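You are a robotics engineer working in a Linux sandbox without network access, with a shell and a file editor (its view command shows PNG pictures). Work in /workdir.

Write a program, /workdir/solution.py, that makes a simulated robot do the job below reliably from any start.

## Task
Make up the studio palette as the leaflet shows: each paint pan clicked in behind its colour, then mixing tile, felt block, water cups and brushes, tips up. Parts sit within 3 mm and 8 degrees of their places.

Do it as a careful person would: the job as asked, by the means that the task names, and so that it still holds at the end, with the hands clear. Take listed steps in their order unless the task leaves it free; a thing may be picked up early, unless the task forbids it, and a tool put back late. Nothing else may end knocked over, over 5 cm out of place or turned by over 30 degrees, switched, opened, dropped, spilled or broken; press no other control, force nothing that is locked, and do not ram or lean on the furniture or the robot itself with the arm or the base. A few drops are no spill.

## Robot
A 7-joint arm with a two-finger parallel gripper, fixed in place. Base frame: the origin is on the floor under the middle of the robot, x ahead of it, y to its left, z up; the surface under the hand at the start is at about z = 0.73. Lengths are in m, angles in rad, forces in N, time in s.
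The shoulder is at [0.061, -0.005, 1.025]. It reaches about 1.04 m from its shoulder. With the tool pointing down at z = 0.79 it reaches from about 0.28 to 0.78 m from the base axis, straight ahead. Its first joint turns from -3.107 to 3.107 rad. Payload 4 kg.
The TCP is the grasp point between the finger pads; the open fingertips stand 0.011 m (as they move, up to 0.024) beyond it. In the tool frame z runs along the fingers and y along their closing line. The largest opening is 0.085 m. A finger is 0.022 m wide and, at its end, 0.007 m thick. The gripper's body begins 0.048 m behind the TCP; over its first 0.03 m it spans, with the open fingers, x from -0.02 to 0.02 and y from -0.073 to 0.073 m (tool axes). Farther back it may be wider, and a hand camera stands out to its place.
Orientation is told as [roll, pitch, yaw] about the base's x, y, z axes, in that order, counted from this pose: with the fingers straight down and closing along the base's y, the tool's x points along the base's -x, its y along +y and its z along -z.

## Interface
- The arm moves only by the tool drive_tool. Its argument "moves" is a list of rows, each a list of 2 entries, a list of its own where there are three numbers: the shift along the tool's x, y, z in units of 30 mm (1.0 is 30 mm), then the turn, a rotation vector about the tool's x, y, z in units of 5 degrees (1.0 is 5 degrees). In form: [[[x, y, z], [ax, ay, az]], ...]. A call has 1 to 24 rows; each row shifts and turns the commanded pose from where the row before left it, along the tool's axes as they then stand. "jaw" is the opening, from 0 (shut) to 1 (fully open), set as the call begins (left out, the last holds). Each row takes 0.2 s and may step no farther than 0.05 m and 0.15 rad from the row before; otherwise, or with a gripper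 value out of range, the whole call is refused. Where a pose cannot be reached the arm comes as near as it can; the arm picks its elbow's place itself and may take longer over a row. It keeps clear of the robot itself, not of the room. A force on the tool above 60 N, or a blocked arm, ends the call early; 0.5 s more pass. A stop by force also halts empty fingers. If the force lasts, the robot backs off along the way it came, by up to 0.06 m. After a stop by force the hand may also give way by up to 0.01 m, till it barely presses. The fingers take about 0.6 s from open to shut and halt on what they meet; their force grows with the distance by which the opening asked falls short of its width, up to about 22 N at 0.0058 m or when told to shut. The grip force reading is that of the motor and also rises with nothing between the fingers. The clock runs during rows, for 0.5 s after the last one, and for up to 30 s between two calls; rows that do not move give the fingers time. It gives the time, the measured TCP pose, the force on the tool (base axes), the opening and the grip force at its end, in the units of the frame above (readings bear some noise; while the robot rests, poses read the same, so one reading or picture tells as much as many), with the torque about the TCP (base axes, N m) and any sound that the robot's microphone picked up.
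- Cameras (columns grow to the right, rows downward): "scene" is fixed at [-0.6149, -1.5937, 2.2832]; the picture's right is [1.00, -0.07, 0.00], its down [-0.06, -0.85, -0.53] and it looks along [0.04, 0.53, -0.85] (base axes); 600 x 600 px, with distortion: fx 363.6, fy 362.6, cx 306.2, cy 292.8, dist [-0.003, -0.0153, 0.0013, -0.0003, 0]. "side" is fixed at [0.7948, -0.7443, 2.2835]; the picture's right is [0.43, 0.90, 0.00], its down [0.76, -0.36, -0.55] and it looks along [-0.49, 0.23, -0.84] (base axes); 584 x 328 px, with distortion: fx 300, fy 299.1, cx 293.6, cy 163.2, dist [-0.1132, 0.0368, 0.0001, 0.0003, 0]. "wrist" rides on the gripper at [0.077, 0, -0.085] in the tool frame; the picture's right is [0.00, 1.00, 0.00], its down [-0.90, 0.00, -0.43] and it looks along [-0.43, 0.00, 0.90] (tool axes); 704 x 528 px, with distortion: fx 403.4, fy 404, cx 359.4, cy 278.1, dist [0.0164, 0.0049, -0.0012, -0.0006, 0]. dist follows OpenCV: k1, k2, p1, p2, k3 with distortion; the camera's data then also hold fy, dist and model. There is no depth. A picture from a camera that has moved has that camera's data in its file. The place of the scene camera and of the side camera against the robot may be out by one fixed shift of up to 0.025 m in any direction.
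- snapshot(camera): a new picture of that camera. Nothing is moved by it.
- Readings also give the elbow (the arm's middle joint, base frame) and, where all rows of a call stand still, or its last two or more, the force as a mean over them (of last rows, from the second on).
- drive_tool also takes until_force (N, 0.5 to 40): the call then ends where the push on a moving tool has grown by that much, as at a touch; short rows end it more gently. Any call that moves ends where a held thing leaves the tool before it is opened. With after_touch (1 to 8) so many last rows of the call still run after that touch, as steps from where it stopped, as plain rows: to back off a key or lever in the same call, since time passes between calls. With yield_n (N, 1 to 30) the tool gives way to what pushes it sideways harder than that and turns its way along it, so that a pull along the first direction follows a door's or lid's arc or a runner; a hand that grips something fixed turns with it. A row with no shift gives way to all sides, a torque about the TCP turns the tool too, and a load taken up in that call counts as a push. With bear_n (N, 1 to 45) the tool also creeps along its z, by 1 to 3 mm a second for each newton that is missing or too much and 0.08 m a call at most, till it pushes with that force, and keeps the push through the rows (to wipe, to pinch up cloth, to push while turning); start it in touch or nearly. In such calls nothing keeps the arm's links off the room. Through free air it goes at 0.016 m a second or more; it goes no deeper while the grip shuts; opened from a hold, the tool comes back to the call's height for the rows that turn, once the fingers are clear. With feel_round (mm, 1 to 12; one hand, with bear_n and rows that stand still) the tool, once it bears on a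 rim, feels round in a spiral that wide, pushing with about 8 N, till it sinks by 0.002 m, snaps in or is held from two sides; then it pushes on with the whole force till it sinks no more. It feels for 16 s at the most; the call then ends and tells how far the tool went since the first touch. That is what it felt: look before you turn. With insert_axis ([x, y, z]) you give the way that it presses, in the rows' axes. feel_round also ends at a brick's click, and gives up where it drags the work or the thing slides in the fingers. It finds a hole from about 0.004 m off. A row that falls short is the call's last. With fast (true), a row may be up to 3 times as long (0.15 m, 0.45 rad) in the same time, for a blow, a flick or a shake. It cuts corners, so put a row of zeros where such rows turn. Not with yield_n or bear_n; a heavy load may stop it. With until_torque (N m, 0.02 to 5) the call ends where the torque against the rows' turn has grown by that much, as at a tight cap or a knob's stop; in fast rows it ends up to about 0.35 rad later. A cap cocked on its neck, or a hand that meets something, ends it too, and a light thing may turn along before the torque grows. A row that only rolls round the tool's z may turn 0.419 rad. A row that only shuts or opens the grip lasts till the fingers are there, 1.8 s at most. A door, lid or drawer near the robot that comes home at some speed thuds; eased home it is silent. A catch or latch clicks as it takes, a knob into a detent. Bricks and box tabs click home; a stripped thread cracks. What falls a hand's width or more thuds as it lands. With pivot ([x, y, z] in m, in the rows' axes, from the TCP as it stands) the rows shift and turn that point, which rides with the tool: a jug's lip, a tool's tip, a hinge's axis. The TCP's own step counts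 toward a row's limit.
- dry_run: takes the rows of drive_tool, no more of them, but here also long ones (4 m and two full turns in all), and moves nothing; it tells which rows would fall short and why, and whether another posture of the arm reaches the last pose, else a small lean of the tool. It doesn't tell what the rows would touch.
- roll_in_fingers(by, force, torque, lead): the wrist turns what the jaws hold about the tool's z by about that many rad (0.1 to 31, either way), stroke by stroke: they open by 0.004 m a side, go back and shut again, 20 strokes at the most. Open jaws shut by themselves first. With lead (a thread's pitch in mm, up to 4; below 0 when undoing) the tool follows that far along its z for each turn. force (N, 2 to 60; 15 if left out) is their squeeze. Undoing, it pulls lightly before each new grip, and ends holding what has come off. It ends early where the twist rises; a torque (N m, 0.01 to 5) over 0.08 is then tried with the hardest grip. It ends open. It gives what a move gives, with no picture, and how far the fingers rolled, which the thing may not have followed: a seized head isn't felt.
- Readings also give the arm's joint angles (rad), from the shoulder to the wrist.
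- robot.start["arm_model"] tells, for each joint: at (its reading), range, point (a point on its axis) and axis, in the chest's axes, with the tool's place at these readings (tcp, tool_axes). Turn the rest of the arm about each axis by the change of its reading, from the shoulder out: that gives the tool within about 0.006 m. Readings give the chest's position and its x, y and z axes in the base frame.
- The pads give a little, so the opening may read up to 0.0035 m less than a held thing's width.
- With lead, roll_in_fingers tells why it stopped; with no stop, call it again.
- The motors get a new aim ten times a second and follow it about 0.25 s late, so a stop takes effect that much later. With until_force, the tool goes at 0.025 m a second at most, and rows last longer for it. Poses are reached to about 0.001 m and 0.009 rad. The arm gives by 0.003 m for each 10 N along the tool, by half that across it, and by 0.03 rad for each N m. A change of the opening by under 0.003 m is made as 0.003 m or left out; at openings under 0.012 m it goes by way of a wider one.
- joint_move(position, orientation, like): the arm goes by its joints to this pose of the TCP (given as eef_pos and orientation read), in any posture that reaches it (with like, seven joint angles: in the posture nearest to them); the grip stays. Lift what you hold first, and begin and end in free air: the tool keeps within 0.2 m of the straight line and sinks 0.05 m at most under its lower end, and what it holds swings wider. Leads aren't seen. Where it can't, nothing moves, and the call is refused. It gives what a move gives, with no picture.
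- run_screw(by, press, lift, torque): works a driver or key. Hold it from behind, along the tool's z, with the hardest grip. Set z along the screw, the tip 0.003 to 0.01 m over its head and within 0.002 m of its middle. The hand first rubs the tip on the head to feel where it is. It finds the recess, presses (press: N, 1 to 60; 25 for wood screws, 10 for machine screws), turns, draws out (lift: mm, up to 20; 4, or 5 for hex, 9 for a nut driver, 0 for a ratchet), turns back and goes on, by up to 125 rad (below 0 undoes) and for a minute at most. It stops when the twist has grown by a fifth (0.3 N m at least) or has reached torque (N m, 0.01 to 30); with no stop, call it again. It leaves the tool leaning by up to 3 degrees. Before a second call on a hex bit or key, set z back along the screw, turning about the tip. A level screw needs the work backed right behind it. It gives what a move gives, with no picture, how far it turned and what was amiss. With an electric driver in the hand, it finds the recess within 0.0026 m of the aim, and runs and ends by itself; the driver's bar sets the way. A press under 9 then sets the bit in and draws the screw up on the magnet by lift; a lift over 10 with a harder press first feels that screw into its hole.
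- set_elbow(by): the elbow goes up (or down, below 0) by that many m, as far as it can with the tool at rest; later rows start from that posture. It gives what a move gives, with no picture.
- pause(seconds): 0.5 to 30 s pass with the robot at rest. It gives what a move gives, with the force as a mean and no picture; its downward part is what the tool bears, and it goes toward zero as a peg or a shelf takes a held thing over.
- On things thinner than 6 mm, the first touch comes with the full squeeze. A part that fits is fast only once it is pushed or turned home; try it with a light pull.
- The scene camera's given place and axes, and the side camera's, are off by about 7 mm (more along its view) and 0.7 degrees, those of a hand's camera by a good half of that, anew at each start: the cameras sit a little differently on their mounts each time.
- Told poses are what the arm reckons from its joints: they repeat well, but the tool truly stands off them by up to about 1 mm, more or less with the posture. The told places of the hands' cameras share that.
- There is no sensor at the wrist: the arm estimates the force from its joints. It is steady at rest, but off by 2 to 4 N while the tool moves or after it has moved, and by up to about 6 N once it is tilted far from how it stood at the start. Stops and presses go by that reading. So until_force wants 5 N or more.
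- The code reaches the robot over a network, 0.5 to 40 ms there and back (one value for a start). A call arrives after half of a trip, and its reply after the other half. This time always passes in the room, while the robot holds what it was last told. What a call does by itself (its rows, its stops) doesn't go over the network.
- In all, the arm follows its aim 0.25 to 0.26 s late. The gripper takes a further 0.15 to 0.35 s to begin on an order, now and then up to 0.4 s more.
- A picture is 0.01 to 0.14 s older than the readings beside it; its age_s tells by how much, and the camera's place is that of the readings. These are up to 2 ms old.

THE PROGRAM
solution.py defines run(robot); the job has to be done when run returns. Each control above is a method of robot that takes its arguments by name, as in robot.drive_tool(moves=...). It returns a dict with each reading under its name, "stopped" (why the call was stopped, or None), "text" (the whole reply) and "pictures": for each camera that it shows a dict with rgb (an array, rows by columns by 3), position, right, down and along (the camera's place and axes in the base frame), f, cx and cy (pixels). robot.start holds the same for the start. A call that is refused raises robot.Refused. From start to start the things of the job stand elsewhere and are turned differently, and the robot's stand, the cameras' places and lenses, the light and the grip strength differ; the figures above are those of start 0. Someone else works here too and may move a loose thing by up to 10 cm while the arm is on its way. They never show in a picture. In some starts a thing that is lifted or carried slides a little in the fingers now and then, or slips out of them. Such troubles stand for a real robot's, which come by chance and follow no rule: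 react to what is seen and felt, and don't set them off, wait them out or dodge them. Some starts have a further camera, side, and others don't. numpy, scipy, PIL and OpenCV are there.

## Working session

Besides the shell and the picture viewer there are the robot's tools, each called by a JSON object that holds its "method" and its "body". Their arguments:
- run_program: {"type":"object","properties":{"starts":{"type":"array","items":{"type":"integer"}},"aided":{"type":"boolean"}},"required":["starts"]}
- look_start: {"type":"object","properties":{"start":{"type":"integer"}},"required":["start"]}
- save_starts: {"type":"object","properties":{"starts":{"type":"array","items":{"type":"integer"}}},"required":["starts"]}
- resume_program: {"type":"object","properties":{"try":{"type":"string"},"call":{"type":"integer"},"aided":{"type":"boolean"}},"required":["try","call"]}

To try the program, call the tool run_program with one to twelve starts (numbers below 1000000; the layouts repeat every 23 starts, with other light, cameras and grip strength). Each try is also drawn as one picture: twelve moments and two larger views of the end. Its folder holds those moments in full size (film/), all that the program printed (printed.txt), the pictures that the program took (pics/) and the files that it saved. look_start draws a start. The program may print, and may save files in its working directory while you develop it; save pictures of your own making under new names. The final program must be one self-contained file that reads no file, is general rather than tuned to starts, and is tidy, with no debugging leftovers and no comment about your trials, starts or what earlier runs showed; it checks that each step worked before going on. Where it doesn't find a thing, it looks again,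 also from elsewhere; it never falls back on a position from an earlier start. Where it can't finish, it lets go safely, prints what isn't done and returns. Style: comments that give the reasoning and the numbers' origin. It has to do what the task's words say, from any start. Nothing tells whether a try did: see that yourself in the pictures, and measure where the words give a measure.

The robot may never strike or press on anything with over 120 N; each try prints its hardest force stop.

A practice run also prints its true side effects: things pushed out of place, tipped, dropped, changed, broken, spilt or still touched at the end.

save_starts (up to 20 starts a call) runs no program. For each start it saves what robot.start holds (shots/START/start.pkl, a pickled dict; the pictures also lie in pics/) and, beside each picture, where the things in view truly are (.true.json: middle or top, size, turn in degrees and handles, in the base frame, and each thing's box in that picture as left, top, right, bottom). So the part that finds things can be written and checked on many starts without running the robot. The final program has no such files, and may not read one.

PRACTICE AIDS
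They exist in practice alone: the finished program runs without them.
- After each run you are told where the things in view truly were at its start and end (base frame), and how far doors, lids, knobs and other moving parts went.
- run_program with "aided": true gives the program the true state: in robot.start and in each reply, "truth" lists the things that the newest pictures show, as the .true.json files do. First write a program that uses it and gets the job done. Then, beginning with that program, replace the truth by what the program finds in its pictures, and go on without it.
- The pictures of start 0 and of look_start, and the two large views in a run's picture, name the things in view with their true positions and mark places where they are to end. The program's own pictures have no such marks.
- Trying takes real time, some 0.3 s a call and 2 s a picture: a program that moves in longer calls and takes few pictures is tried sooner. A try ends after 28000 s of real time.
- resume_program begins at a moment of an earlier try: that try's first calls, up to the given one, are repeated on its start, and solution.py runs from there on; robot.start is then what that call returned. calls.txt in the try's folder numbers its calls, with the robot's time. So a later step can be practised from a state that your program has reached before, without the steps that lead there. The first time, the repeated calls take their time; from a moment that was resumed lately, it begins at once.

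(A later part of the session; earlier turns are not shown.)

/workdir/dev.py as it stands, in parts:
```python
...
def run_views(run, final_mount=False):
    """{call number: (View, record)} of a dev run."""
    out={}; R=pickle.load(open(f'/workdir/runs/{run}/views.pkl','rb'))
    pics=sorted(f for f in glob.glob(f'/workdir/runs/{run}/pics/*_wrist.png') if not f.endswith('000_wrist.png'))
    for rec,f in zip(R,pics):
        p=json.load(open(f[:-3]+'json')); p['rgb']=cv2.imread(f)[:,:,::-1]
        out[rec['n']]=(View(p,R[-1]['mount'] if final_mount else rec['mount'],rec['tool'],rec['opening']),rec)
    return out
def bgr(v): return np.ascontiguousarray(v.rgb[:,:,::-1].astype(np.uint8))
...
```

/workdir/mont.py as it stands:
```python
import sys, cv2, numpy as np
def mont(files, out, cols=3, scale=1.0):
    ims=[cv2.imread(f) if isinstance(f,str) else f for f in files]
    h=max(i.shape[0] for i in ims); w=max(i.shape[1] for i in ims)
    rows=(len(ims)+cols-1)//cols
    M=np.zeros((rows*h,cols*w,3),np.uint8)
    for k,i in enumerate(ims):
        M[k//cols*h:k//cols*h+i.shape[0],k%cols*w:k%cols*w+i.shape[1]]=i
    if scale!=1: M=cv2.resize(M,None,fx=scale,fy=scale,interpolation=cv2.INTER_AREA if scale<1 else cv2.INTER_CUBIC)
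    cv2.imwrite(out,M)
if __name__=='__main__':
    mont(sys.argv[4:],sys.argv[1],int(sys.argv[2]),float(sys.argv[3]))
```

{"method": "run_program", "body": {"starts": [5,6,7,8,9,10,11,12,13,14,15,16], "aided": true}}

```text
start 5: the program ran to its end; ended at 499 s after 303 calls; force stops 0; side effects: none; picture: runs/013_start5/film.png
truly, at the start (base frame, m): studio palette middle [0.565, 0.057, 0.751], turned -86.0 degrees; water cup middle [0.652, -0.168, 0.757], turned -123.0 degrees; mop brush middle [0.703, -0.17, 0.805], turned -90.0 degrees; water cup middle [0.64, -0.245, 0.757], turned -90.0 degrees; mop brush middle [0.703, -0.24, 0.805], turned -90.0 degrees; mixing tile middle [0.579, -0.205, 0.746], turned -90.0 degrees; felt blotting block middle [0.52, -0.205, 0.749], turned -90.0 degrees; yellow paint pan middle [0.644, 0.36, 0.742], turned -90.0 degrees; orange paint pan middle [0.528, 0.304, 0.742], turned -90.0 degrees; red paint pan middle [0.702, 0.416, 0.742], turned -90.0 degrees; pink paint pan middle [0.586, 0.36, 0.742], turned -90.0 degrees; purple paint pan middle [0.702, 0.304, 0.742], turned -90.0 degrees; blue paint pan middle [0.528, 0.416, 0.742], turned -90.0 degrees; teal paint pan middle [0.586, 0.304, 0.742], turned -90.0 degrees; green paint pan middle [0.702, 0.36, 0.742], turned -90.0 degrees; brown paint pan middle [0.528, 0.36, 0.742], turned -90.0 degrees
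truly, at the end (base frame, m): studio palette middle [0.563, 0.056, 0.751], turned -86.0 degrees; water cup middle [0.519, -0.063, 0.763], turned -149.0 degrees; mop brush middle [0.635, -0.074, 0.817], turned -84.0 degrees; water cup middle [0.577, -0.059, 0.763], turned -89.0 degrees; mop brush middle [0.633, -0.029, 0.817], turned -73.0 degrees; mixing tile middle [0.617, 0.145, 0.752], turned -86.0 degrees; felt blotting block middle [0.624, 0.043, 0.755], turned -86.0 degrees; yellow paint pan middle [0.562, 0.182, 0.752], turned -86.0 degrees; orange paint pan middle [0.565, 0.147, 0.752], turned -86.0 degrees; red paint pan middle [0.567, 0.112, 0.752], turned -86.0 degrees; pink paint pan middle [0.57, 0.077, 0.752], turned -86.0 degrees; purple paint pan middle [0.572, 0.042, 0.752], turned -86.0 degrees; blue paint pan middle [0.575, 0.007, 0.753], turned -86.0 degrees; teal paint pan middle [0.506, 0.178, 0.752], turned -86.0 degrees; green paint pan middle [0.509, 0.143, 0.752], turned -86.0 degrees; brown paint pan middle [0.511, 0.108, 0.752], turned -86.0 degrees
The palette is made up.

start 6: the program ran to its end; ended at 565 s after 343 calls; force stops 0; side effects: none; picture: runs/013_start6/film.png
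truly, at the start (base frame, m): studio palette middle [0.551, 0.066, 0.751], turned -91.0 degrees; water cup middle [0.643, -0.169, 0.757], turned -93.0 degrees; mop brush middle [0.706, -0.178, 0.805], turned -93.0 degrees; water cup middle [0.639, -0.249, 0.757], turned -93.0 degrees; mop brush middle [0.702, -0.248, 0.805], turned -93.0 degrees; mixing tile middle [0.58, -0.206, 0.746], turned -93.0 degrees; felt blotting block middle [0.504, -0.2, 0.749], turned 23.0 degrees; yellow paint pan middle [0.644, 0.36, 0.742], turned -90.0 degrees; orange paint pan middle [0.528, 0.304, 0.742], turned -90.0 degrees; red paint pan middle [0.702, 0.416, 0.742], turned -90.0 degrees; pink paint pan middle [0.586, 0.36, 0.742], turned -90.0 degrees; purple paint pan middle [0.702, 0.304, 0.742], turned -90.0 degrees; blue paint pan middle [0.528, 0.416, 0.742], turned -90.0 degrees; teal paint pan middle [0.586, 0.304, 0.742], turned -90.0 degrees; green paint pan middle [0.702, 0.36, 0.742], turned -90.0 degrees; brown paint pan middle [0.528, 0.36, 0.742], turned -90.0 degrees
truly, at the end (base frame, m): studio palette middle [0.549, 0.066, 0.751], turned -91.0 degrees; water cup middle [0.496, -0.048, 0.763], turned -93.0 degrees; mop brush middle [0.607, -0.072, 0.818], turned -84.0 degrees; water cup middle [0.553, -0.049, 0.763], turned -102.0 degrees; mop brush middle [0.611, -0.025, 0.817], turned -82.0 degrees; mixing tile middle [0.61, 0.15, 0.752], turned -91.0 degrees; felt blotting block middle [0.609, 0.047, 0.755], turned 89.0 degrees; yellow paint pan middle [0.559, 0.19, 0.752], turned -91.0 degrees; orange paint pan middle [0.559, 0.155, 0.752], turned -91.0 degrees; red paint pan middle [0.558, 0.12, 0.752], turned -91.0 degrees; pink paint pan middle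 [0.557, 0.085, 0.752], turned -90.0 degrees; purple paint pan middle [0.557, 0.05, 0.752], turned -91.0 degrees; blue paint pan middle [0.556, 0.015, 0.752], turned -91.0 degrees; teal paint pan middle [0.503, 0.191, 0.752], turned -91.0 degrees; green paint pan middle [0.503, 0.156, 0.752], turned -91.0 degrees; brown paint pan middle [0.502, 0.121, 0.752], turned -91.0 degrees
Trying again: brush 1 is not in its place
Not done: brush 1

start 7: the program ran to its end; ended at 466 s after 292 calls; force stops 0; side effects: none; picture: runs/013_start7/film.png
truly, at the start (base frame, m): studio palette middle [0.547, 0.069, 0.751], turned -88.0 degrees; water cup middle [0.613, -0.173, 0.757], turned -76.0 degrees; mop brush middle [0.676, -0.162, 0.805], turned -76.0 degrees; water cup middle [0.646, -0.247, 0.757], turned -111.0 degrees; mop brush middle [0.693, -0.23, 0.805], turned -76.0 degrees; mixing tile middle [0.564, -0.227, 0.746], turned -76.0 degrees; felt blotting block middle [0.492, -0.243, 0.749], turned -156.0 degrees; yellow paint pan middle [0.644, 0.36, 0.742], turned -90.0 degrees; orange paint pan middle [0.528, 0.304, 0.742], turned -90.0 degrees; red paint pan middle [0.702, 0.416, 0.742], turned -90.0 degrees; pink paint pan middle [0.586, 0.36, 0.742], turned -90.0 degrees; purple paint pan middle [0.702, 0.304, 0.742], turned -90.0 degrees; blue paint pan middle [0.528, 0.416, 0.742], turned -90.0 degrees; teal paint pan middle [0.586, 0.304, 0.742], turned -90.0 degrees; green paint pan middle [0.702, 0.36, 0.742], turned -90.0 degrees; brown paint pan middle [0.528, 0.36, 0.742], turned -90.0 degrees
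truly, at the end (base frame, m): studio palette middle [0.544, 0.069, 0.751], turned -88.0 degrees; water cup middle [0.496, -0.048, 0.763], turned -89.0 degrees; mop brush middle [0.613, -0.065, 0.817], turned -66.0 degrees; water cup middle [0.554, -0.046, 0.763], turned -151.0 degrees; mop brush middle [0.611, -0.019, 0.817], turned -61.0 degrees; mixing tile middle [0.601, 0.156, 0.752], turned -88.0 degrees; felt blotting block middle [0.604, 0.053, 0.755], turned -88.0 degrees; yellow paint pan middle [0.548, 0.194, 0.752], turned -88.0 degrees; orange paint pan middle [0.549, 0.159, 0.752], turned -88.0 degrees; red paint pan middle [0.55, 0.124, 0.752], turned -88.0 degrees; pink paint pan middle [0.552, 0.089, 0.752], turned -88.0 degrees; purple paint pan middle [0.553, 0.054, 0.752], turned -88.0 degrees; blue paint pan middle [0.554, 0.019, 0.752], turned -88.0 degrees; teal paint pan middle [0.492, 0.192, 0.752], turned -88.0 degrees; green paint pan middle [0.493, 0.157, 0.752], turned -88.0 degrees; brown paint pan middle [0.494, 0.122, 0.752], turned -88.0 degrees
The palette is made up.

start 8: the program ran to its end; ended at 480 s after 293 calls; force stops 0; side effects: none; picture: runs/013_start8/film.png
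truly, at the start (base frame, m): studio palette middle [0.555, 0.065, 0.751], turned -99.0 degrees; water cup middle [0.64, -0.165, 0.757], turned -90.0 degrees; mop brush middle [0.703, -0.17, 0.805], turned -90.0 degrees; water cup middle [0.64, -0.245, 0.757], turned -90.0 degrees; mixing tile middle [0.579, -0.205, 0.746], turned -90.0 degrees; felt blotting block middle [0.52, -0.205, 0.749], turned -90.0 degrees; yellow paint pan middle [0.644, 0.36, 0.742], turned -90.0 degrees; orange paint pan middle [0.528, 0.304, 0.742], turned -90.0 degrees; red paint pan middle [0.702, 0.416, 0.742], turned -90.0 degrees; pink paint pan middle [0.586, 0.36, 0.742], turned -90.0 degrees; purple paint pan middle [0.702, 0.304, 0.742], turned -90.0 degrees; blue paint pan middle [0.528, 0.416, 0.742], turned -90.0 degrees; teal paint pan middle [0.586, 0.304, 0.742], turned -90.0 degrees; green paint pan middle [0.702, 0.36, 0.742], turned -90.0 degrees; brown paint pan middle [0.528, 0.36, 0.742], turned -90.0 degrees; black paint pan middle [0.644, 0.304, 0.742], turned -90.0 degrees
truly, at the end (base frame, m): studio palette middle [0.555, 0.064, 0.751], turned -99.0 degrees; water cup middle [0.544, -0.05, 0.763], turned -99.0 degrees; mop brush middle [0.597, -0.08, 0.817], turned -76.0 degrees; water cup middle [0.486, -0.042, 0.763], turned -96.0 degrees; mop brush middle [0.604, -0.035, 0.817], turned -85.0 degrees; mixing tile middle [0.627, 0.139, 0.752], turned -99.0 degrees; felt blotting block middle [0.612, 0.037, 0.755], turned -99.0 degrees; yellow paint pan middle [0.582, 0.186, 0.752], turned -99.0 degrees; orange paint pan middle [0.576, 0.152, 0.752], turned -99.0 degrees; red paint pan middle [0.571, 0.117, 0.752], turned -99.0 degrees; pink paint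 pan middle [0.566, 0.082, 0.752], turned -99.0 degrees; purple paint pan middle [0.56, 0.048, 0.752], turned -99.0 degrees; blue paint pan middle [0.555, 0.013, 0.752], turned -99.0 degrees; teal paint pan middle [0.526, 0.195, 0.752], turned -99.0 degrees; green paint pan middle [0.521, 0.16, 0.752], turned -99.0 degrees; brown paint pan middle [0.516, 0.126, 0.752], turned -99.0 degrees
The palette is made up.

start 9: the program ran to its end; ended at 683 s after 427 calls; force stops 0; side effects: none; picture: runs/013_start9/film.png
truly, at the start (base frame, m): studio palette middle [0.567, 0.069, 0.751], turned -98.0 degrees; water cup middle [0.613, -0.169, 0.757], turned -83.0 degrees; mop brush middle [0.677, -0.167, 0.805], turned -83.0 degrees; water cup middle [0.623, -0.249, 0.757], turned -83.0 degrees; mop brush middle [0.685, -0.237, 0.805], turned -83.0 degrees; mixing tile middle [0.557, -0.216, 0.746], turned -83.0 degrees; felt blotting block middle [0.499, -0.223, 0.749], turned -83.0 degrees; yellow paint pan middle [0.644, 0.36, 0.742], turned -90.0 degrees; orange paint pan middle [0.528, 0.304, 0.742], turned -90.0 degrees; red paint pan middle [0.702, 0.416, 0.742], turned -90.0 degrees; pink paint pan middle [0.586, 0.36, 0.742], turned -90.0 degrees; purple paint pan middle [0.702, 0.304, 0.742], turned -90.0 degrees; blue paint pan middle [0.528, 0.416, 0.742], turned -90.0 degrees; teal paint pan middle [0.586, 0.304, 0.742], turned -90.0 degrees; green paint pan middle [0.702, 0.36, 0.742], turned -90.0 degrees; brown paint pan middle [0.528, 0.36, 0.742], turned -90.0 degrees
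truly, at the end (base frame, m): studio palette middle [0.567, 0.069, 0.751], turned -98.0 degrees; water cup middle [0.557, -0.047, 0.763], turned -68.0 degrees; mop brush middle [0.617, -0.028, 0.817], turned -105.0 degrees; water cup middle [0.499, -0.039, 0.763], turned -57.0 degrees; mop brush middle [0.611, -0.074, 0.817], turned -103.0 degrees; mixing tile middle [0.637, 0.145, 0.752], turned -98.0 degrees; felt blotting block middle [0.624, 0.043, 0.755], turned -98.0 degrees; yellow paint pan middle [0.591, 0.191, 0.752], turned -98.0 degrees; orange paint pan middle [0.587, 0.157, 0.752], turned -98.0 degrees; red paint pan middle [0.582, 0.122, 0.752], turned -98.0 degrees; pink paint pan middle [0.577, 0.087, 0.752], turned -98.0 degrees; purple paint pan middle [0.573, 0.053, 0.752], turned -98.0 degrees; blue paint pan middle [0.568, 0.018, 0.752], turned -97.0 degrees; teal paint pan middle [0.536, 0.199, 0.752], turned -98.0 degrees; green paint pan middle [0.531, 0.164, 0.752], turned -98.0 degrees; brown paint pan middle [0.527, 0.13, 0.752], turned -98.0 degrees
Trying again: brush 1 is not in its place
Trying again: brush 1 is not in its place
Trying again: brush 1 is not in its place
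Trying again: brush 1 is not in its place
Not done: brush 1

start 10: the program ran to its end; ended at 465 s after 290 calls; force stops 0; side effects: none; picture: runs/013_start10/film.png
truly, at the start (base frame, m): studio palette middle [0.567, 0.07, 0.751], turned -90.0 degrees; water cup middle [0.592, -0.168, 0.757], turned -80.0 degrees; mop brush middle [0.655, -0.162, 0.805], turned -80.0 degrees; water cup middle [0.607, -0.247, 0.757], turned -80.0 degrees; mop brush middle [0.668, -0.231, 0.805], turned -80.0 degrees; mixing tile middle [0.54, -0.218, 0.746], turned -80.0 degrees; felt blotting block middle [0.482, -0.229, 0.749], turned -80.0 degrees; yellow paint pan middle [0.644, 0.36, 0.742], turned -90.0 degrees; orange paint pan middle [0.528, 0.304, 0.742], turned -90.0 degrees; red paint pan middle [0.702, 0.416, 0.742], turned -90.0 degrees; pink paint pan middle [0.586, 0.36, 0.742], turned -90.0 degrees; purple paint pan middle [0.702, 0.304, 0.742], turned -90.0 degrees; blue paint pan middle [0.528, 0.416, 0.742], turned -90.0 degrees; teal paint pan middle [0.586, 0.304, 0.742], turned -90.0 degrees; green paint pan middle [0.702, 0.36, 0.742], turned -90.0 degrees; brown paint pan middle [0.528, 0.36, 0.742], turned -90.0 degrees
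truly, at the end (base frame, m): studio palette middle [0.565, 0.07, 0.751], turned -89.0 degrees; water cup middle [0.573, -0.045, 0.763], turned -87.0 degrees; mop brush middle [0.63, -0.065, 0.817], turned -69.0 degrees; water cup middle [0.515, -0.046, 0.763], turned -98.0 degrees; mop brush middle [0.629, -0.02, 0.817], turned -69.0 degrees; mixing tile middle [0.625, 0.155, 0.752], turned -89.0 degrees; felt blotting block middle [0.626, 0.052, 0.755], turned -89.0 degrees; yellow paint pan middle [0.572, 0.195, 0.752], turned -89.0 degrees; orange paint pan middle [0.573, 0.16, 0.752], turned -89.0 degrees; red paint pan middle [0.573, 0.125, 0.752], turned -89.0 degrees; pink paint pan middle [0.573, 0.09, 0.752], turned -89.0 degrees; purple paint pan middle [0.574, 0.055, 0.752], turned -89.0 degrees; blue paint pan middle [0.574, 0.02, 0.752], turned -89.0 degrees; teal paint pan middle [0.516, 0.194, 0.752], turned -88.0 degrees; green paint pan middle [0.516, 0.159, 0.752], turned -89.0 degrees; brown paint pan middle [0.517, 0.124, 0.752], turned -89.0 degrees
The palette is made up.

start 11: the program ran to its end; ended at 533 s after 323 calls; force stops 0; side effects: none; picture: runs/013_start11/film.png
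truly, at the start (base frame, m): studio palette middle [0.551, -0.044, 0.751], turned -87.0 degrees; water cup middle [0.647, -0.286, 0.757], turned -93.0 degrees; mop brush middle [0.709, -0.295, 0.805], turned -93.0 degrees; water cup middle [0.652, -0.349, 0.757], turned 104.0 degrees; mop brush middle [0.705, -0.365, 0.805], turned -93.0 degrees; mixing tile middle [0.583, -0.323, 0.746], turned -93.0 degrees; felt blotting block middle [0.524, -0.319, 0.749], turned -93.0 degrees; yellow paint pan middle [0.644, 0.26, 0.742], turned -90.0 degrees; orange paint pan middle [0.528, 0.204, 0.742], turned -90.0 degrees; red paint pan middle [0.702, 0.316, 0.742], turned -90.0 degrees; pink paint pan middle [0.586, 0.26, 0.742], turned -90.0 degrees; purple paint pan middle [0.702, 0.204, 0.742], turned -90.0 degrees; blue paint pan middle [0.528, 0.316, 0.742], turned -90.0 degrees; teal paint pan middle [0.586, 0.204, 0.742], turned -90.0 degrees; green paint pan middle [0.702, 0.26, 0.742], turned -90.0 degrees; brown paint pan middle [0.528, 0.26, 0.742], turned -90.0 degrees
truly, at the end (base frame, m): studio palette middle [0.551, -0.045, 0.751], turned -87.0 degrees; water cup middle [0.562, -0.159, 0.763], turned -90.0 degrees; mop brush middle [0.622, -0.176, 0.817], turned -79.0 degrees; water cup middle [0.505, -0.161, 0.763], turned 69.0 degrees; mop brush middle [0.619, -0.132, 0.817], turned -77.0 degrees; mixing tile middle [0.606, 0.044, 0.752], turned -87.0 degrees; felt blotting block middle [0.611, -0.06, 0.755], turned -87.0 degrees; yellow paint pan middle [0.553, 0.081, 0.752], turned -87.0 degrees; orange paint pan middle [0.555, 0.046, 0.752], turned -87.0 degrees; red paint pan middle [0.556, 0.011, 0.752], turned -87.0 degrees; pink paint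 pan middle [0.558, -0.024, 0.752], turned -87.0 degrees; purple paint pan middle [0.497, 0.078, 0.752], turned -87.0 degrees; blue paint pan middle [0.56, -0.059, 0.752], turned -87.0 degrees; teal paint pan middle [0.562, -0.094, 0.752], turned -87.0 degrees; green paint pan middle [0.499, 0.043, 0.752], turned -87.0 degrees; brown paint pan middle [0.5, 0.008, 0.752], turned -87.0 degrees
The palette is made up.

start 12: the program ran to its end; ended at 621 s after 379 calls; force stops 0; side effects: none; picture: runs/013_start12/film.png
truly, at the start (base frame, m): studio palette middle [0.54, 0.073, 0.751], turned -93.0 degrees; water cup middle [0.63, -0.156, 0.757], turned 96.0 degrees; mop brush middle [0.688, -0.166, 0.805], turned -86.0 degrees; water cup middle [0.63, -0.245, 0.757], turned -86.0 degrees; mop brush middle [0.693, -0.236, 0.805], turned -86.0 degrees; mixing tile middle [0.566, -0.209, 0.746], turned -86.0 degrees; felt blotting block middle [0.5, -0.195, 0.749], turned 16.0 degrees; yellow paint pan middle [0.644, 0.36, 0.742], turned -90.0 degrees; orange paint pan middle [0.528, 0.304, 0.742], turned -90.0 degrees; red paint pan middle [0.702, 0.416, 0.742], turned -90.0 degrees; pink paint pan middle [0.586, 0.36, 0.742], turned -90.0 degrees; purple paint pan middle [0.702, 0.304, 0.742], turned -90.0 degrees; blue paint pan middle [0.528, 0.416, 0.742], turned -90.0 degrees; teal paint pan middle [0.586, 0.304, 0.742], turned -90.0 degrees; green paint pan middle [0.702, 0.36, 0.742], turned -90.0 degrees; brown paint pan middle [0.528, 0.36, 0.742], turned -90.0 degrees
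truly, at the end (base frame, m): studio palette middle [0.537, 0.071, 0.751], turned -93.0 degrees; water cup middle [0.538, -0.044, 0.763], turned 85.0 degrees; mop brush middle [0.594, -0.067, 0.817], turned -78.0 degrees; water cup middle [0.48, -0.041, 0.763], turned -110.0 degrees; mop brush middle [0.6, -0.024, 0.817], turned -46.0 degrees; mixing tile middle [0.602, 0.154, 0.752], turned -93.0 degrees; felt blotting block middle [0.596, 0.05, 0.755], turned 87.0 degrees; yellow paint pan middle [0.551, 0.196, 0.752], turned -93.0 degrees; orange paint pan middle [0.55, 0.161, 0.752], turned -93.0 degrees; red paint pan middle [0.548, 0.126, 0.752], turned -92.0 degrees; pink paint pan middle [0.546, 0.091, 0.752], turned -93.0 degrees; purple paint pan middle [0.545, 0.056, 0.752], turned -93.0 degrees; blue paint pan middle [0.543, 0.021, 0.752], turned -93.0 degrees; teal paint pan middle [0.495, 0.198, 0.752], turned -92.0 degrees; green paint pan middle [0.494, 0.163, 0.752], turned -93.0 degrees; brown paint pan middle [0.492, 0.129, 0.752], turned -92.0 degrees
Trying again: brush 2 is not in its place
Trying again: brush 2 is not in its place
Trying again: brush 2 is not in its place
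Trying again: brush 2 is not where it was seen
Not done: brush 2

start 13: the program ran to its end; ended at 596 s after 353 calls; force stops 0; side effects: none; picture: runs/013_start13/film.png
truly, at the start (base frame, m): studio palette middle [0.551, 0.077, 0.751], turned -97.0 degrees; water cup middle [0.621, -0.169, 0.757], turned -81.0 degrees; mop brush middle [0.684, -0.164, 0.805], turned -81.0 degrees; water cup middle [0.634, -0.248, 0.757], turned -81.0 degrees; mop brush middle [0.695, -0.233, 0.805], turned -81.0 degrees; mixing tile middle [0.567, -0.219, 0.746], turned -81.0 degrees; felt blotting block middle [0.509, -0.228, 0.749], turned -81.0 degrees; yellow paint pan middle [0.644, 0.36, 0.742], turned -90.0 degrees; orange paint pan middle [0.528, 0.304, 0.742], turned -90.0 degrees; red paint pan middle [0.702, 0.416, 0.742], turned -90.0 degrees; pink paint pan middle [0.586, 0.36, 0.742], turned -90.0 degrees; purple paint pan middle [0.702, 0.304, 0.742], turned -90.0 degrees; blue paint pan middle [0.528, 0.416, 0.742], turned -90.0 degrees; teal paint pan middle [0.586, 0.304, 0.742], turned -90.0 degrees; green paint pan middle [0.702, 0.36, 0.742], turned -90.0 degrees; brown paint pan middle [0.528, 0.36, 0.742], turned -90.0 degrees
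truly, at the end (base frame, m): studio palette middle [0.548, 0.076, 0.751], turned -96.0 degrees; water cup middle [0.541, -0.039, 0.763], turned -101.0 degrees; mop brush middle [0.596, -0.064, 0.817], turned -65.0 degrees; water cup middle [0.484, -0.032, 0.763], turned -70.0 degrees; mop brush middle [0.601, -0.02, 0.817], turned -72.0 degrees; mixing tile middle [0.617, 0.155, 0.752], turned -97.0 degrees; felt blotting block middle [0.606, 0.052, 0.755], turned -96.0 degrees; yellow paint pan middle [0.569, 0.2, 0.752], turned -96.0 degrees; orange paint pan middle [0.566, 0.165, 0.752], turned -96.0 degrees; red paint pan middle [0.561, 0.13, 0.752], turned -96.0 degrees; pink paint pan middle [0.558, 0.095, 0.753], turned -97.0 degrees; purple paint pan middle [0.554, 0.061, 0.752], turned -97.0 degrees; blue paint pan middle [0.55, 0.026, 0.752], turned -96.0 degrees; teal paint pan middle [0.514, 0.206, 0.752], turned -96.0 degrees; green paint pan middle [0.51, 0.171, 0.752], turned -97.0 degrees; brown paint pan middle [0.506, 0.136, 0.752], turned -96.0 degrees
The palette is made up.

start 14: the program ran to its end; ended at 499 s after 305 calls; force stops 0; side effects: none; picture: runs/013_start14/film.png
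truly, at the start (base frame, m): studio palette middle [0.545, 0.011, 0.751], turned -87.0 degrees; water cup middle [0.652, -0.23, 0.757], turned -143.0 degrees; mop brush middle [0.702, -0.223, 0.805], turned -86.0 degrees; water cup middle [0.644, -0.302, 0.757], turned -86.0 degrees; mop brush middle [0.707, -0.293, 0.805], turned -86.0 degrees; mixing tile middle [0.581, -0.266, 0.746], turned -86.0 degrees; felt blotting block middle [0.522, -0.269, 0.749], turned -86.0 degrees; yellow paint pan middle [0.644, 0.31, 0.742], turned -90.0 degrees; orange paint pan middle [0.528, 0.254, 0.742], turned -90.0 degrees; red paint pan middle [0.702, 0.366, 0.742], turned -90.0 degrees; pink paint pan middle [0.586, 0.31, 0.742], turned -90.0 degrees; purple paint pan middle [0.702, 0.254, 0.742], turned -90.0 degrees; blue paint pan middle [0.528, 0.366, 0.742], turned -90.0 degrees; teal paint pan middle [0.586, 0.254, 0.742], turned -90.0 degrees; green paint pan middle [0.702, 0.31, 0.742], turned -90.0 degrees; brown paint pan middle [0.528, 0.31, 0.742], turned -90.0 degrees
truly, at the end (base frame, m): studio palette middle [0.542, 0.011, 0.751], turned -87.0 degrees; water cup middle [0.553, -0.103, 0.763], turned -173.0 degrees; mop brush middle [0.606, -0.073, 0.818], turned -106.0 degrees; water cup middle [0.496, -0.106, 0.763], turned -107.0 degrees; mop brush middle [0.612, -0.121, 0.817], turned -113.0 degrees; mixing tile middle [0.597, 0.099, 0.752], turned -86.0 degrees; felt blotting block middle [0.603, -0.004, 0.755], turned -87.0 degrees; yellow paint pan middle [0.544, 0.136, 0.752], turned -87.0 degrees; orange paint pan middle [0.545, 0.102, 0.752], turned -88.0 degrees; red paint pan middle [0.547, 0.066, 0.752], turned -87.0 degrees; pink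 paint pan middle [0.549, 0.031, 0.752], turned -87.0 degrees; purple paint pan middle [0.55, -0.004, 0.752], turned -87.0 degrees; blue paint pan middle [0.552, -0.039, 0.752], turned -87.0 degrees; teal paint pan middle [0.488, 0.133, 0.752], turned -88.0 degrees; green paint pan middle [0.489, 0.098, 0.752], turned -87.0 degrees; brown paint pan middle [0.491, 0.064, 0.752], turned -88.0 degrees
The palette is made up.

start 15: the program ran to its end; ended at 629 s after 361 calls; force stops 0; side effects: none; picture: runs/013_start15/film.png
truly, at the start (base frame, m): studio palette middle [0.541, 0.015, 0.751], turned -84.0 degrees; water cup middle [0.645, -0.239, 0.757], turned -90.0 degrees; mop brush middle [0.708, -0.245, 0.805], turned -90.0 degrees; water cup middle [0.645, -0.319, 0.757], turned -90.0 degrees; mop brush middle [0.708, -0.315, 0.805], turned -90.0 degrees; mixing tile middle [0.584, -0.279, 0.746], turned -90.0 degrees; felt blotting block middle [0.525, -0.278, 0.749], turned -90.0 degrees; yellow paint pan middle [0.644, 0.31, 0.742], turned -90.0 degrees; orange paint pan middle [0.528, 0.254, 0.742], turned -90.0 degrees; red paint pan middle [0.702, 0.366, 0.742], turned -90.0 degrees; pink paint pan middle [0.586, 0.31, 0.742], turned -90.0 degrees; purple paint pan middle [0.702, 0.254, 0.742], turned -90.0 degrees; blue paint pan middle [0.528, 0.366, 0.742], turned -90.0 degrees; teal paint pan middle [0.586, 0.254, 0.742], turned -90.0 degrees; green paint pan middle [0.702, 0.31, 0.742], turned -90.0 degrees; brown paint pan middle [0.528, 0.31, 0.742], turned -90.0 degrees
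truly, at the end (base frame, m): studio palette middle [0.539, 0.014, 0.751], turned -83.0 degrees; water cup middle [0.502, -0.106, 0.763], turned -98.0 degrees; mop brush middle [0.613, -0.067, 0.817], turned -91.0 degrees; water cup middle [0.56, -0.099, 0.763], turned -104.0 degrees; mop brush middle [0.619, -0.113, 0.817], turned -102.0 degrees; mixing tile middle [0.588, 0.105, 0.752], turned -83.0 degrees; felt blotting block middle [0.601, 0.003, 0.755], turned -83.0 degrees; yellow paint pan middle [0.532, 0.139, 0.752], turned -83.0 degrees; orange paint pan middle [0.536, 0.104, 0.752], turned -83.0 degrees; red paint pan middle [0.54, 0.069, 0.755], turned -83.0 degrees; purple paint pan middle [0.549, 0.0, 0.752], turned -83.0 degrees; blue paint pan middle [0.553, -0.034, 0.752], turned -83.0 degrees; teal paint pan middle [0.476, 0.132, 0.752], turned -83.0 degrees; green paint pan middle [0.48, 0.098, 0.752], turned -83.0 degrees; brown paint pan middle [0.485, 0.063, 0.752], turned -83.0 degrees; black paint pan middle [0.489, 0.028, 0.752], turned -83.0 degrees
Trying again: paint pan 3 is no longer between the fingers
Trying again: paint pan 3 is no longer between the fingers
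Trying again: paint pan 3 is not where it was seen
Trying again: paint pan 3 is not where it was seen
Trying again: the hand has no way to paint pan 4
Trying again: the hand has no way to paint pan 4
Trying again: the hand has no way to paint pan 4
Trying again: the hand has no way to paint pan 4
Not done: paint pan 3, paint pan 4

start 16: the program ran to its end; ended at 646 s after 361 calls; force stops 0; side effects: none; picture: runs/013_start16/film.png
truly, at the start (base frame, m): studio palette middle [0.618, -0.039, 0.751], turned -82.0 degrees; water cup middle [0.69, -0.265, 0.757], turned -90.0 degrees; mop brush middle [0.753, -0.27, 0.805], turned -90.0 degrees; water cup middle [0.69, -0.345, 0.757], turned -90.0 degrees; mop brush middle [0.753, -0.34, 0.805], turned -90.0 degrees; mixing tile middle [0.629, -0.305, 0.746], turned -90.0 degrees; felt blotting block middle [0.55, -0.299, 0.749], turned 24.0 degrees; yellow paint pan middle [0.694, 0.26, 0.742], turned -90.0 degrees; orange paint pan middle [0.578, 0.204, 0.742], turned -90.0 degrees; red paint pan middle [0.752, 0.316, 0.742], turned -90.0 degrees; pink paint pan middle [0.636, 0.26, 0.742], turned -90.0 degrees; purple paint pan middle [0.752, 0.204, 0.742], turned -90.0 degrees; blue paint pan middle [0.578, 0.316, 0.742], turned -90.0 degrees; teal paint pan middle [0.636, 0.204, 0.742], turned -90.0 degrees; green paint pan middle [0.752, 0.26, 0.742], turned -90.0 degrees; brown paint pan middle [0.578, 0.26, 0.742], turned -90.0 degrees
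truly, at the end (base frame, m): studio palette middle [0.616, -0.039, 0.751], turned -83.0 degrees; water cup middle [0.579, -0.159, 0.763], turned -71.0 degrees; mop brush middle [0.69, -0.121, 0.817], turned -94.0 degrees; water cup middle [0.636, -0.152, 0.763], turned -86.0 degrees; mop brush middle [0.696, -0.165, 0.817], turned -113.0 degrees; mixing tile middle [0.664, 0.055, 0.755], turned -83.0 degrees; felt blotting block middle [0.678, -0.049, 0.755], turned 97.0 degrees; yellow paint pan middle [0.608, 0.086, 0.752], turned -82.0 degrees; orange paint pan middle [0.613, 0.051, 0.752], turned -83.0 degrees; red paint pan middle [0.617, 0.017, 0.752], turned -83.0 degrees; pink paint pan middle [0.622, -0.018, 0.753], turned -83.0 degrees; purple paint pan middle [0.553, 0.079, 0.752], turned -83.0 degrees; blue paint pan middle [0.626, -0.052, 0.752], turned -83.0 degrees; teal paint pan middle [0.631, -0.088, 0.752], turned -83.0 degrees; green paint pan middle [0.557, 0.044, 0.752], turned -83.0 degrees; brown paint pan middle [0.562, 0.009, 0.752], turned -83.0 degrees
Trying again: paint pan 10 is not where it was seen
Trying again: the hand has no way to paint pan 10
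Trying again: the hand has no way to paint pan 10
Trying again: the hand has no way to paint pan 10
Trying again: mixing tile is not in its place
Trying again: mixing tile is not where it was seen
Trying again: mixing tile is not where it was seen
Trying again: mixing tile is not where it was seen
Not done: paint pan 10, mixing tile
```

```bash
cd /workdir; python digest.py 013 8
```

```text
013_start5 setup (53.2, 8) end 498.9 snaps 12 feels ['2', '10', '11'] min {'track': 0.94, 'locate': (0.83, 'water cup 2'), 'load': (0.61, 'felt block'), 'home': (0.87, 'pan 8')} end real 624s
     pan 6 #115 #115 t201.2 drive 1 {'jaw': 0.31} [572.2, 8.2, 777.3] [0.3, -7.5, 4.0] F [-1.7, -1.7, 1.1] w 25.5 0.0 j [-0.49, 1.75, 0.6, 2.68]  heard: pop
     felt block #236 load [-0.1, 0.1, -3.8, -0.4, -24.6, -1.2] [0.61, 0.91, 0.96, 0.71, 0.35, 0.91, 0.96, 0.62, 0.72, 0.82]
013_start6 setup (55.2, 8) end 564.6 snaps 12 feels ['3', '4', '4', '11'] min {'track': 0.86, 'locate': (0.86, 'water cup 2'), 'load': (0.66, 'felt block'), 'home': (0.27, 'brush 1')} end real 694s
     felt block #233 load [-0.7, -0.6, -2.2, 0.2, -15.1, 1.2] [0.66, 0.71, 1.0, 0.42, 0.38, 1.0, 0.88, 0.75, 0.75, 0.45]
     brush 1 #281 TROUBLE brush 1 is not in its place d=[1.4, -1.4, -0.9, -3.2, -7.3, -20.8] ag 0.27 iv 1.00
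013_start7 setup (66.4, 8) end 466.0 snaps 12 feels ['6'] min {'track': 0.95, 'locate': (0.85, 'water cup 2'), 'load': (0.84, 'pan 3'), 'home': (0.9, 'water cup 1')} end real 576s
     pan 3 #60 load [-0.4, 0.3, 0.4, 0.7, -20.2, 2.6] [0.84, 0.89, 0.59, 0.41, 0.86, 0.54, 0.41, 0.88, 0.75, 0.37]
013_start8 setup (65.5, 8) end 480.3 snaps 12 feels ['1', '3', '6'] min {'track': 0.92, 'locate': (0.83, 'water cup 2'), 'load': (0.87, 'mixing tile'), 'home': (0.86, 'water cup 1')} end real 614s
013_start9 setup (119.6, 23) end 682.6 snaps 12 feels ['brush 1'] min {'track': 0.86, 'locate': (0.78, 'water cup 1'), 'load': (0.79, 'brush 1'), 'home': (0.86, 'brush 1')} end real 710s
     water cup 1 #269 load [0.1, -0.0, 0.2, -3.2, -2.6, -0.9] [0.84, 0.85, 0.59, 0.21, 0.57, 0.56, 0.23, 0.64, 0.28, 0.33]
     water cup 2 #283 load [0.5, 0.4, -0.0, 5.3, -0.8, 1.5] [0.84, 0.83, 0.58, 0.14, 0.42, 0.58, 0.2, 0.43, 0.19, 0.25]
     brush 1 #328 TROUBLE brush 1 is not in its place d=[0.9, 2.7, -1.8, 12.9, -3.3, 0.2] ag 0.89 iv 1.00
     brush 1 #340 load [0.5, 0.5, -0.3, 4.9, 11.9, -0.0] [0.82, 0.86, 0.81, 0.83, 0.65, 0.79, 0.76, 0.87, 0.35, 0.31]
     brush 1 #345 TROUBLE brush 1 is not in its place d=[1.3, 2.2, -1.9, 14.6, -1.3, -0.6] ag 0.87 iv 1.00
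     brush 1 #357 load [1.5, -0.0, -0.6, -3.7, 5.7, -0.0] [0.86]
     brush 1 #362 TROUBLE brush 1 is not in its place d=[1.1, 3.0, -0.3, -7.8, 26.4, 5.6] ag 0.86 iv 1.00
     brush 1 #396 load [-0.5, 0.8, 0.2, 5.7, 7.6, -0.1] [0.81, 0.82, 0.82, 0.81, 0.79, 0.83, 0.73, 0.44, 0.43, 0.44]
013_start10 setup (59.1, 7) end 465.1 snaps 12 feels ['3', '7'] min {'track': 0.91, 'locate': (0.85, 'water cup 1'), 'load': (0.7, 'pan 7'), 'home': (0.9, 'water cup 2')} end real 573s
     pan 7 #119 load [0.4, -0.1, -1.0, 2.4, 1.2, -7.8] [0.7, 0.77, 0.9, 0.43, 0.77, 0.82, 0.36, 0.79, 0.9, 0.42]
     pan 10 #165 load [0.5, -0.3, -3.1, 4.0, -11.2, -3.0] [0.82, 0.94, 0.94, 0.94, 0.51, 0.94, 0.78, 0.94, 0.94, 0.94]
013_start11 setup (80.3, 10) end 533.2 snaps 9 feels ['7', 'mixing tile'] min {'track': 0.94, 'locate': (0.81, 'water cup 1'), 'load': (0.75, 'mixing tile'), 'home': (0.93, 'pan 3')} end real 634s
     mixing tile #241 load [0.6, 0.1, -0.7, -2.4, 34.4, 5.2] [0.75, 0.77, 0.82, 0.64, 0.52, 0.45, 0.67, 0.73, 0.62, 0.5]
013_start12 setup (87.5, 17) end 621.0 snaps 12 feels ['1', '4', '7', 'brush 2'] min {'track': 0.89, 'locate': (0.79, 'water cup 2'), 'load': (0.78, 'pan 7'), 'home': (0.88, 'pan 11')} end real 681s
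     pan 3 #82 load [0.4, -0.4, 0.7, 0.5, -19.0, 0.8] [0.79, 0.84, 0.55, 0.45, 0.85, 0.65, 0.48, 0.76, 0.47, 0.44]
     pan 7 #143 load [0.8, 0.1, -1.3, 1.4, -2.8, -2.0] [0.78, 0.9, 0.96, 0.49, 0.9, 0.75, 0.29, 0.9, 0.96, 0.34]
     brush 1 #290 load [0.6, 0.2, -0.2, 2.6, 14.8, 0.1] [0.84, 0.89, 0.8, 0.79, 0.78, 0.74, 0.76, 0.33, 0.28, 0.28]
     brush 2 #310 TROUBLE brush 2 is not in its place d=[1.6, 2.2, -1.5, 9.5, -1.9, -1.7] ag 0.93 iv 1.00
     brush 2 #327 TROUBLE brush 2 is not in its place d=[1.3, 2.2, -1.5, 11.8, -3.4, 0.5] ag 0.93 iv 1.00
     brush 2 #345 TROUBLE brush 2 is not in its place d=[1.5, 2.1, 0.4, -32.0, 22.8, 1.3] ag 0.91 iv 1.00
     brush 2 #375 TROUBLE brush 2 is not where it was seen d=[4.4, 0.9, -5.3, -6.0, -1.6, -30.4] ag 0.39 iv 1.00
013_start13 setup (121.8, 23) end 596.3 snaps 12 feels ['1', '3', '4', '4', '5'] min {'track': 0.87, 'locate': (0.81, 'water cup 2'), 'load': (0.83, 'water cup 1'), 'home': (0.89, 'water cup 1')} end real 717s
     pan 4 #109 load [-1.4, 0.4, -1.1, 0.1, -3.4, 0.6] [0.88]
     pan 5 #137 #137 t275.5 drive 1 {'jaw': 0.31} [551.4, 62.0, 776.9] [0.2, -7.3, -7.0] F [-0.6, -3.4, 1.9] w 25.7 0.1 j [-0.33, 1.8, 0.54, 2.44]  heard: pop
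     mixing tile #252 load [0.0, 0.6, -3.2, -1.9, 13.4, 1.1] [0.88]
     water cup 1 #280 load [0.5, 0.8, -0.0, 8.9, -0.2, 0.5] [0.83, 0.83, 0.59, 0.18, 0.6, 0.83, 0.18, 0.65, 0.22, 0.28]
     water cup 2 #294 load [0.4, 0.4, -0.4, 5.2, -0.9, 1.5] [0.85, 0.85, 0.59, 0.18, 0.37, 0.57, 0.21, 0.67, 0.24, 0.26]
     brush 1 #308 load [1.5, -0.6, -0.6, -13.1, 8.5, -0.1] [0.85]
013_start14 setup (74.6, 11) end 498.6 snaps 12 feels ['3', '7', '9', '12', 'mixing tile'] min {'track': 0.93, 'locate': (0.82, 'mixing tile'), 'load': (0.69, 'felt block'), 'home': (0.75, 'brush 2')} end real 632s
     felt block #238 load [-0.1, 0.9, -3.1, 2.6, -27.4, 2.5] [0.69, 0.69, 0.97, 0.75, 0.41, 0.92, 0.94, 0.72, 0.76, 0.58]
013_start15 setup (75.2, 11) end 628.6 snaps 10 feels ['3', 'mixing tile'] min {'track': 0.93, 'locate': (0.81, 'mixing tile'), 'load': (0.72, 'pan 3'), 'home': (0.9, 'water cup 1')} end real 738s
     pan 1 #40 load [0.8, -0.1, -2.6, 1.2, -13.3, -3.6] [0.77, 0.97, 0.97, 0.44, 0.97, 0.79, 0.32, 0.97, 0.97, 0.48]
     pan 3 #70 load [-0.9, 0.0, 2.4, -0.8, -19.0, 1.7] [0.77, 0.91, 0.37, 0.79, 0.92, 0.5, 0.37, 0.64, 0.55, 0.16]
     pan 3 #78 t143.2 drive 5 {'until_force': 8} [539.0, 69.4, 793.3] [0.1, -12.7, 6.6] F [0.9, -0.8, 0.9] w 0.0 24.6 j [-0.32, 1.94, 0.39, 2.59] stopped in row 4: the held thing left the tool
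     pan 3 #78 TROUBLE paint pan 3 is no longer between the fingers d=[0.3, -0.0, -0.2, -2.2, 5.7, 0.1] ag 0.91 iv 0.36
     pan 3 #89 load [3.5, -0.3, -3.5, 8.7, -33.8, -14.1] [0.72, 0.91, 0.91, 0.29, 0.84, 0.82, 0.92, 0.91, 0.42, 0.55]
     pan 3 #92 TROUBLE paint pan 3 is no longer between the fingers d=[-1.4, -0.4, 4.8, 4.1, 218.2, 2.8] ag 0.55 iv 0.49
     pan 3 #120 TROUBLE paint pan 3 is not where it was seen d=[-1.1, 0.1, 2.1, 0.0, 0.4, -2.8] ag 0.59 iv 1.00
     pan 3 #127 TROUBLE paint pan 3 is not where it was seen d=[-1.6, 0.2, 3.3, 0.1, 0.4, -8.1] ag 0.58 iv 1.00
013_start16 setup (75.2, 10) end 646.4 snaps 8 feels ['3', '4', '4', '6', '8', '12', 'mixing tile'] min {'track': 0.91, 'locate': (0.8, 'water cup 1'), 'load': (0.82, 'mixing tile'), 'home': (0.93, 'water cup 1')} end real 771s
     pan 4 #98 #98 t204.4 drive 4 {} [626.3, -11.8, 797.2] [-0.8, -6.9, 7.8] F [-0.8, 0.4, 0.1] w 25.9 0.0 j [-0.56, 1.52, 0.79, 2.84]  heard: pop
     pan 10 #208 TROUBLE paint pan 10 is not where it was seen d=[0.0, -0.0, 0.0, 0.0, 0.0, -0.0] ag 0.00 iv 0.00
     pan 10 #211 TROUBLE the hand has no way to paint pan 10 d=[1.1, -0.4, -0.0, -0.0, 0.4, -28.8] ag 0.45 iv 1.00
     pan 10 #211 TROUBLE the hand has no way to paint pan 10 d=[1.1, -0.4, -0.0, -0.0, 0.4, -28.8] ag 0.45 iv 1.00
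     pan 10 #211 TROUBLE the hand has no way to paint pan 10 d=[1.1, -0.4, -0.0, -0.0, 0.4, -28.8] ag 0.45 iv 1.00
     mixing tile #251 load [0.5, 0.7, -0.7, -1.6, 29.8, 3.3] [0.82, 0.81, 0.89, 0.67, 0.59, 0.68, 0.66, 0.61, 0.62, 0.62]
     mixing tile #257 TROUBLE mixing tile is not in its place d=[-2.5, -0.7, 3.3, -0.4, 54.3, -0.1] ag 1.00 iv 1.00
     mixing tile #266 TROUBLE mixing tile is not where it was seen d=[0.6, 0.3, -2.0, 0.1, 4.1, 4.0] ag 0.65 iv 1.00
```

```bash
cd /workdir; cat > t8.py <<'E'
from dev import *
ims=[]
for run in ['013_start11','013_start16']:
    V=run_views(run); ks=list(V); print(ks[:12])
    first=[k for k in ks if V[k][1]['parts'][0][3] is not None][0]; i=ks.index(first)
    ims+=[bgr(V[ks[i-2]][0]),bgr(V[first][0]),bgr(V[ks[-1]][0])]
    print(np.round([p[3] for p in V[first][1]['parts'][:12]],2).tolist())
    k=[k for k in ks if V[k][1]['parts'][0][0] is not None][0]
    print(np.round([p[3] for p in V[k][1]['parts'][:12]],2).tolist())
mont(ims,'v/a.png',3,.85)
E
python t8.py
```

```text
[4, 6, 9, 11, 13, 16, 20, 22, 25, 28, 32, 37]
[[3.0799999237060547, 3.059999942779541, 1.559999942779541], [3.200000047683716, 2.6500000953674316, 1.440000057220459], [3.2699999809265137, 1.7100000381469727, 1.7699999809265137], [2.890000104904175, 2.450000047683716, 2.859999895095825], [2.369999885559082, 2.0899999141693115, 2.990000009536743], [1.3700000047683716, 2.549999952316284, 3.2200000286102295], [2.4200000762939453, 2.319999933242798, 2.319999933242798], [2.140000104904175, 2.9000000953674316, 1.9199999570846558], [2.619999885559082, 2.2200000286102295, 1.7599999904632568], [1.8899999856948853, 1.9700000286102295, 2.109999895095825], [2.809999942779541, 2.6700000762939453, 1.840000033378601], [2.5, 2.619999885559082, 2.7699999809265137]]
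[[2.950000047683716, 2.9200000762939453, 1.9900000095367432], [3.059999942779541, 2.5399999618530273, 2.0899999141693115], [2.930000066757202, 2.069999933242798, 2.1700000762939453], [2.880000114440918, 2.430000066757202, 2.8299999237060547], [1.9299999475479126, 2.430000066757202, 3.0299999713897705], [1.8899999856948853, 2.8299999237060547, 2.9700000286102295], [2.359999895095825, 2.240000009536743, 2.869999885559082], [2.2300000190734863, 2.75, 2.299999952316284], [2.5199999809265137, 2.3299999237060547, 2.309999942779541], [2.2200000286102295, 2.299999952316284, 2.440000057220459], [2.700000047683716, 2.5799999237060547, 2.200000047683716], [2.4600000381469727, 2.569999933242798, 2.7200000286102295]]
[4, 8, 10, 12, 15, 19, 21, 24, 28, 30, 34, 39]
[[3.109999895095825, 3.0899999141693115, 1.3600000143051147], [3.240000009536743, 2.6700000762939453, 1.2699999809265137], [3.2899999618530273, 1.7100000381469727, 1.75], [2.9100000858306885, 2.450000047683716, 2.8499999046325684], [2.380000114440918, 2.0799999237060547, 2.9700000286102295], [1.190000057220459, 2.5899999141693115, 3.259999990463257], [2.4600000381469727, 2.3299999237060547, 2.2899999618530273], [2.1500000953674316, 2.9000000953674316, 1.8899999856948853], [2.630000114440918, 2.2200000286102295, 1.7400000095367432], [1.909999966621399, 1.9700000286102295, 2.0999999046325684], [2.8299999237060547, 2.680000066757202, 1.8200000524520874], [2.5199999809265137, 2.630000114440918, 2.7699999809265137]]
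[[2.890000104904175, 2.859999895095825, 1.9199999570846558], [3.0, 2.4700000286102295, 2.0399999618530273], [2.880000114440918, 2.0199999809265137, 2.0999999046325684], [2.819999933242798, 2.369999885559082, 2.740000009536743], [1.899999976158142, 2.369999885559082, 2.940000057220459], [1.8700000047683716, 2.759999990463257, 2.890000104904175], [2.319999933242798, 2.200000047683716, 2.7899999618530273], [2.1700000762939453, 2.6500000953674316, 2.190000057220459], [2.4600000381469727, 2.2699999809265137, 2.240000009536743], [2.180000066757202, 2.25, 2.359999895095825], [2.6500000953674316, 2.509999990463257, 2.130000114440918], [2.4100000858306885, 2.509999990463257, 2.640000104904175]]
```

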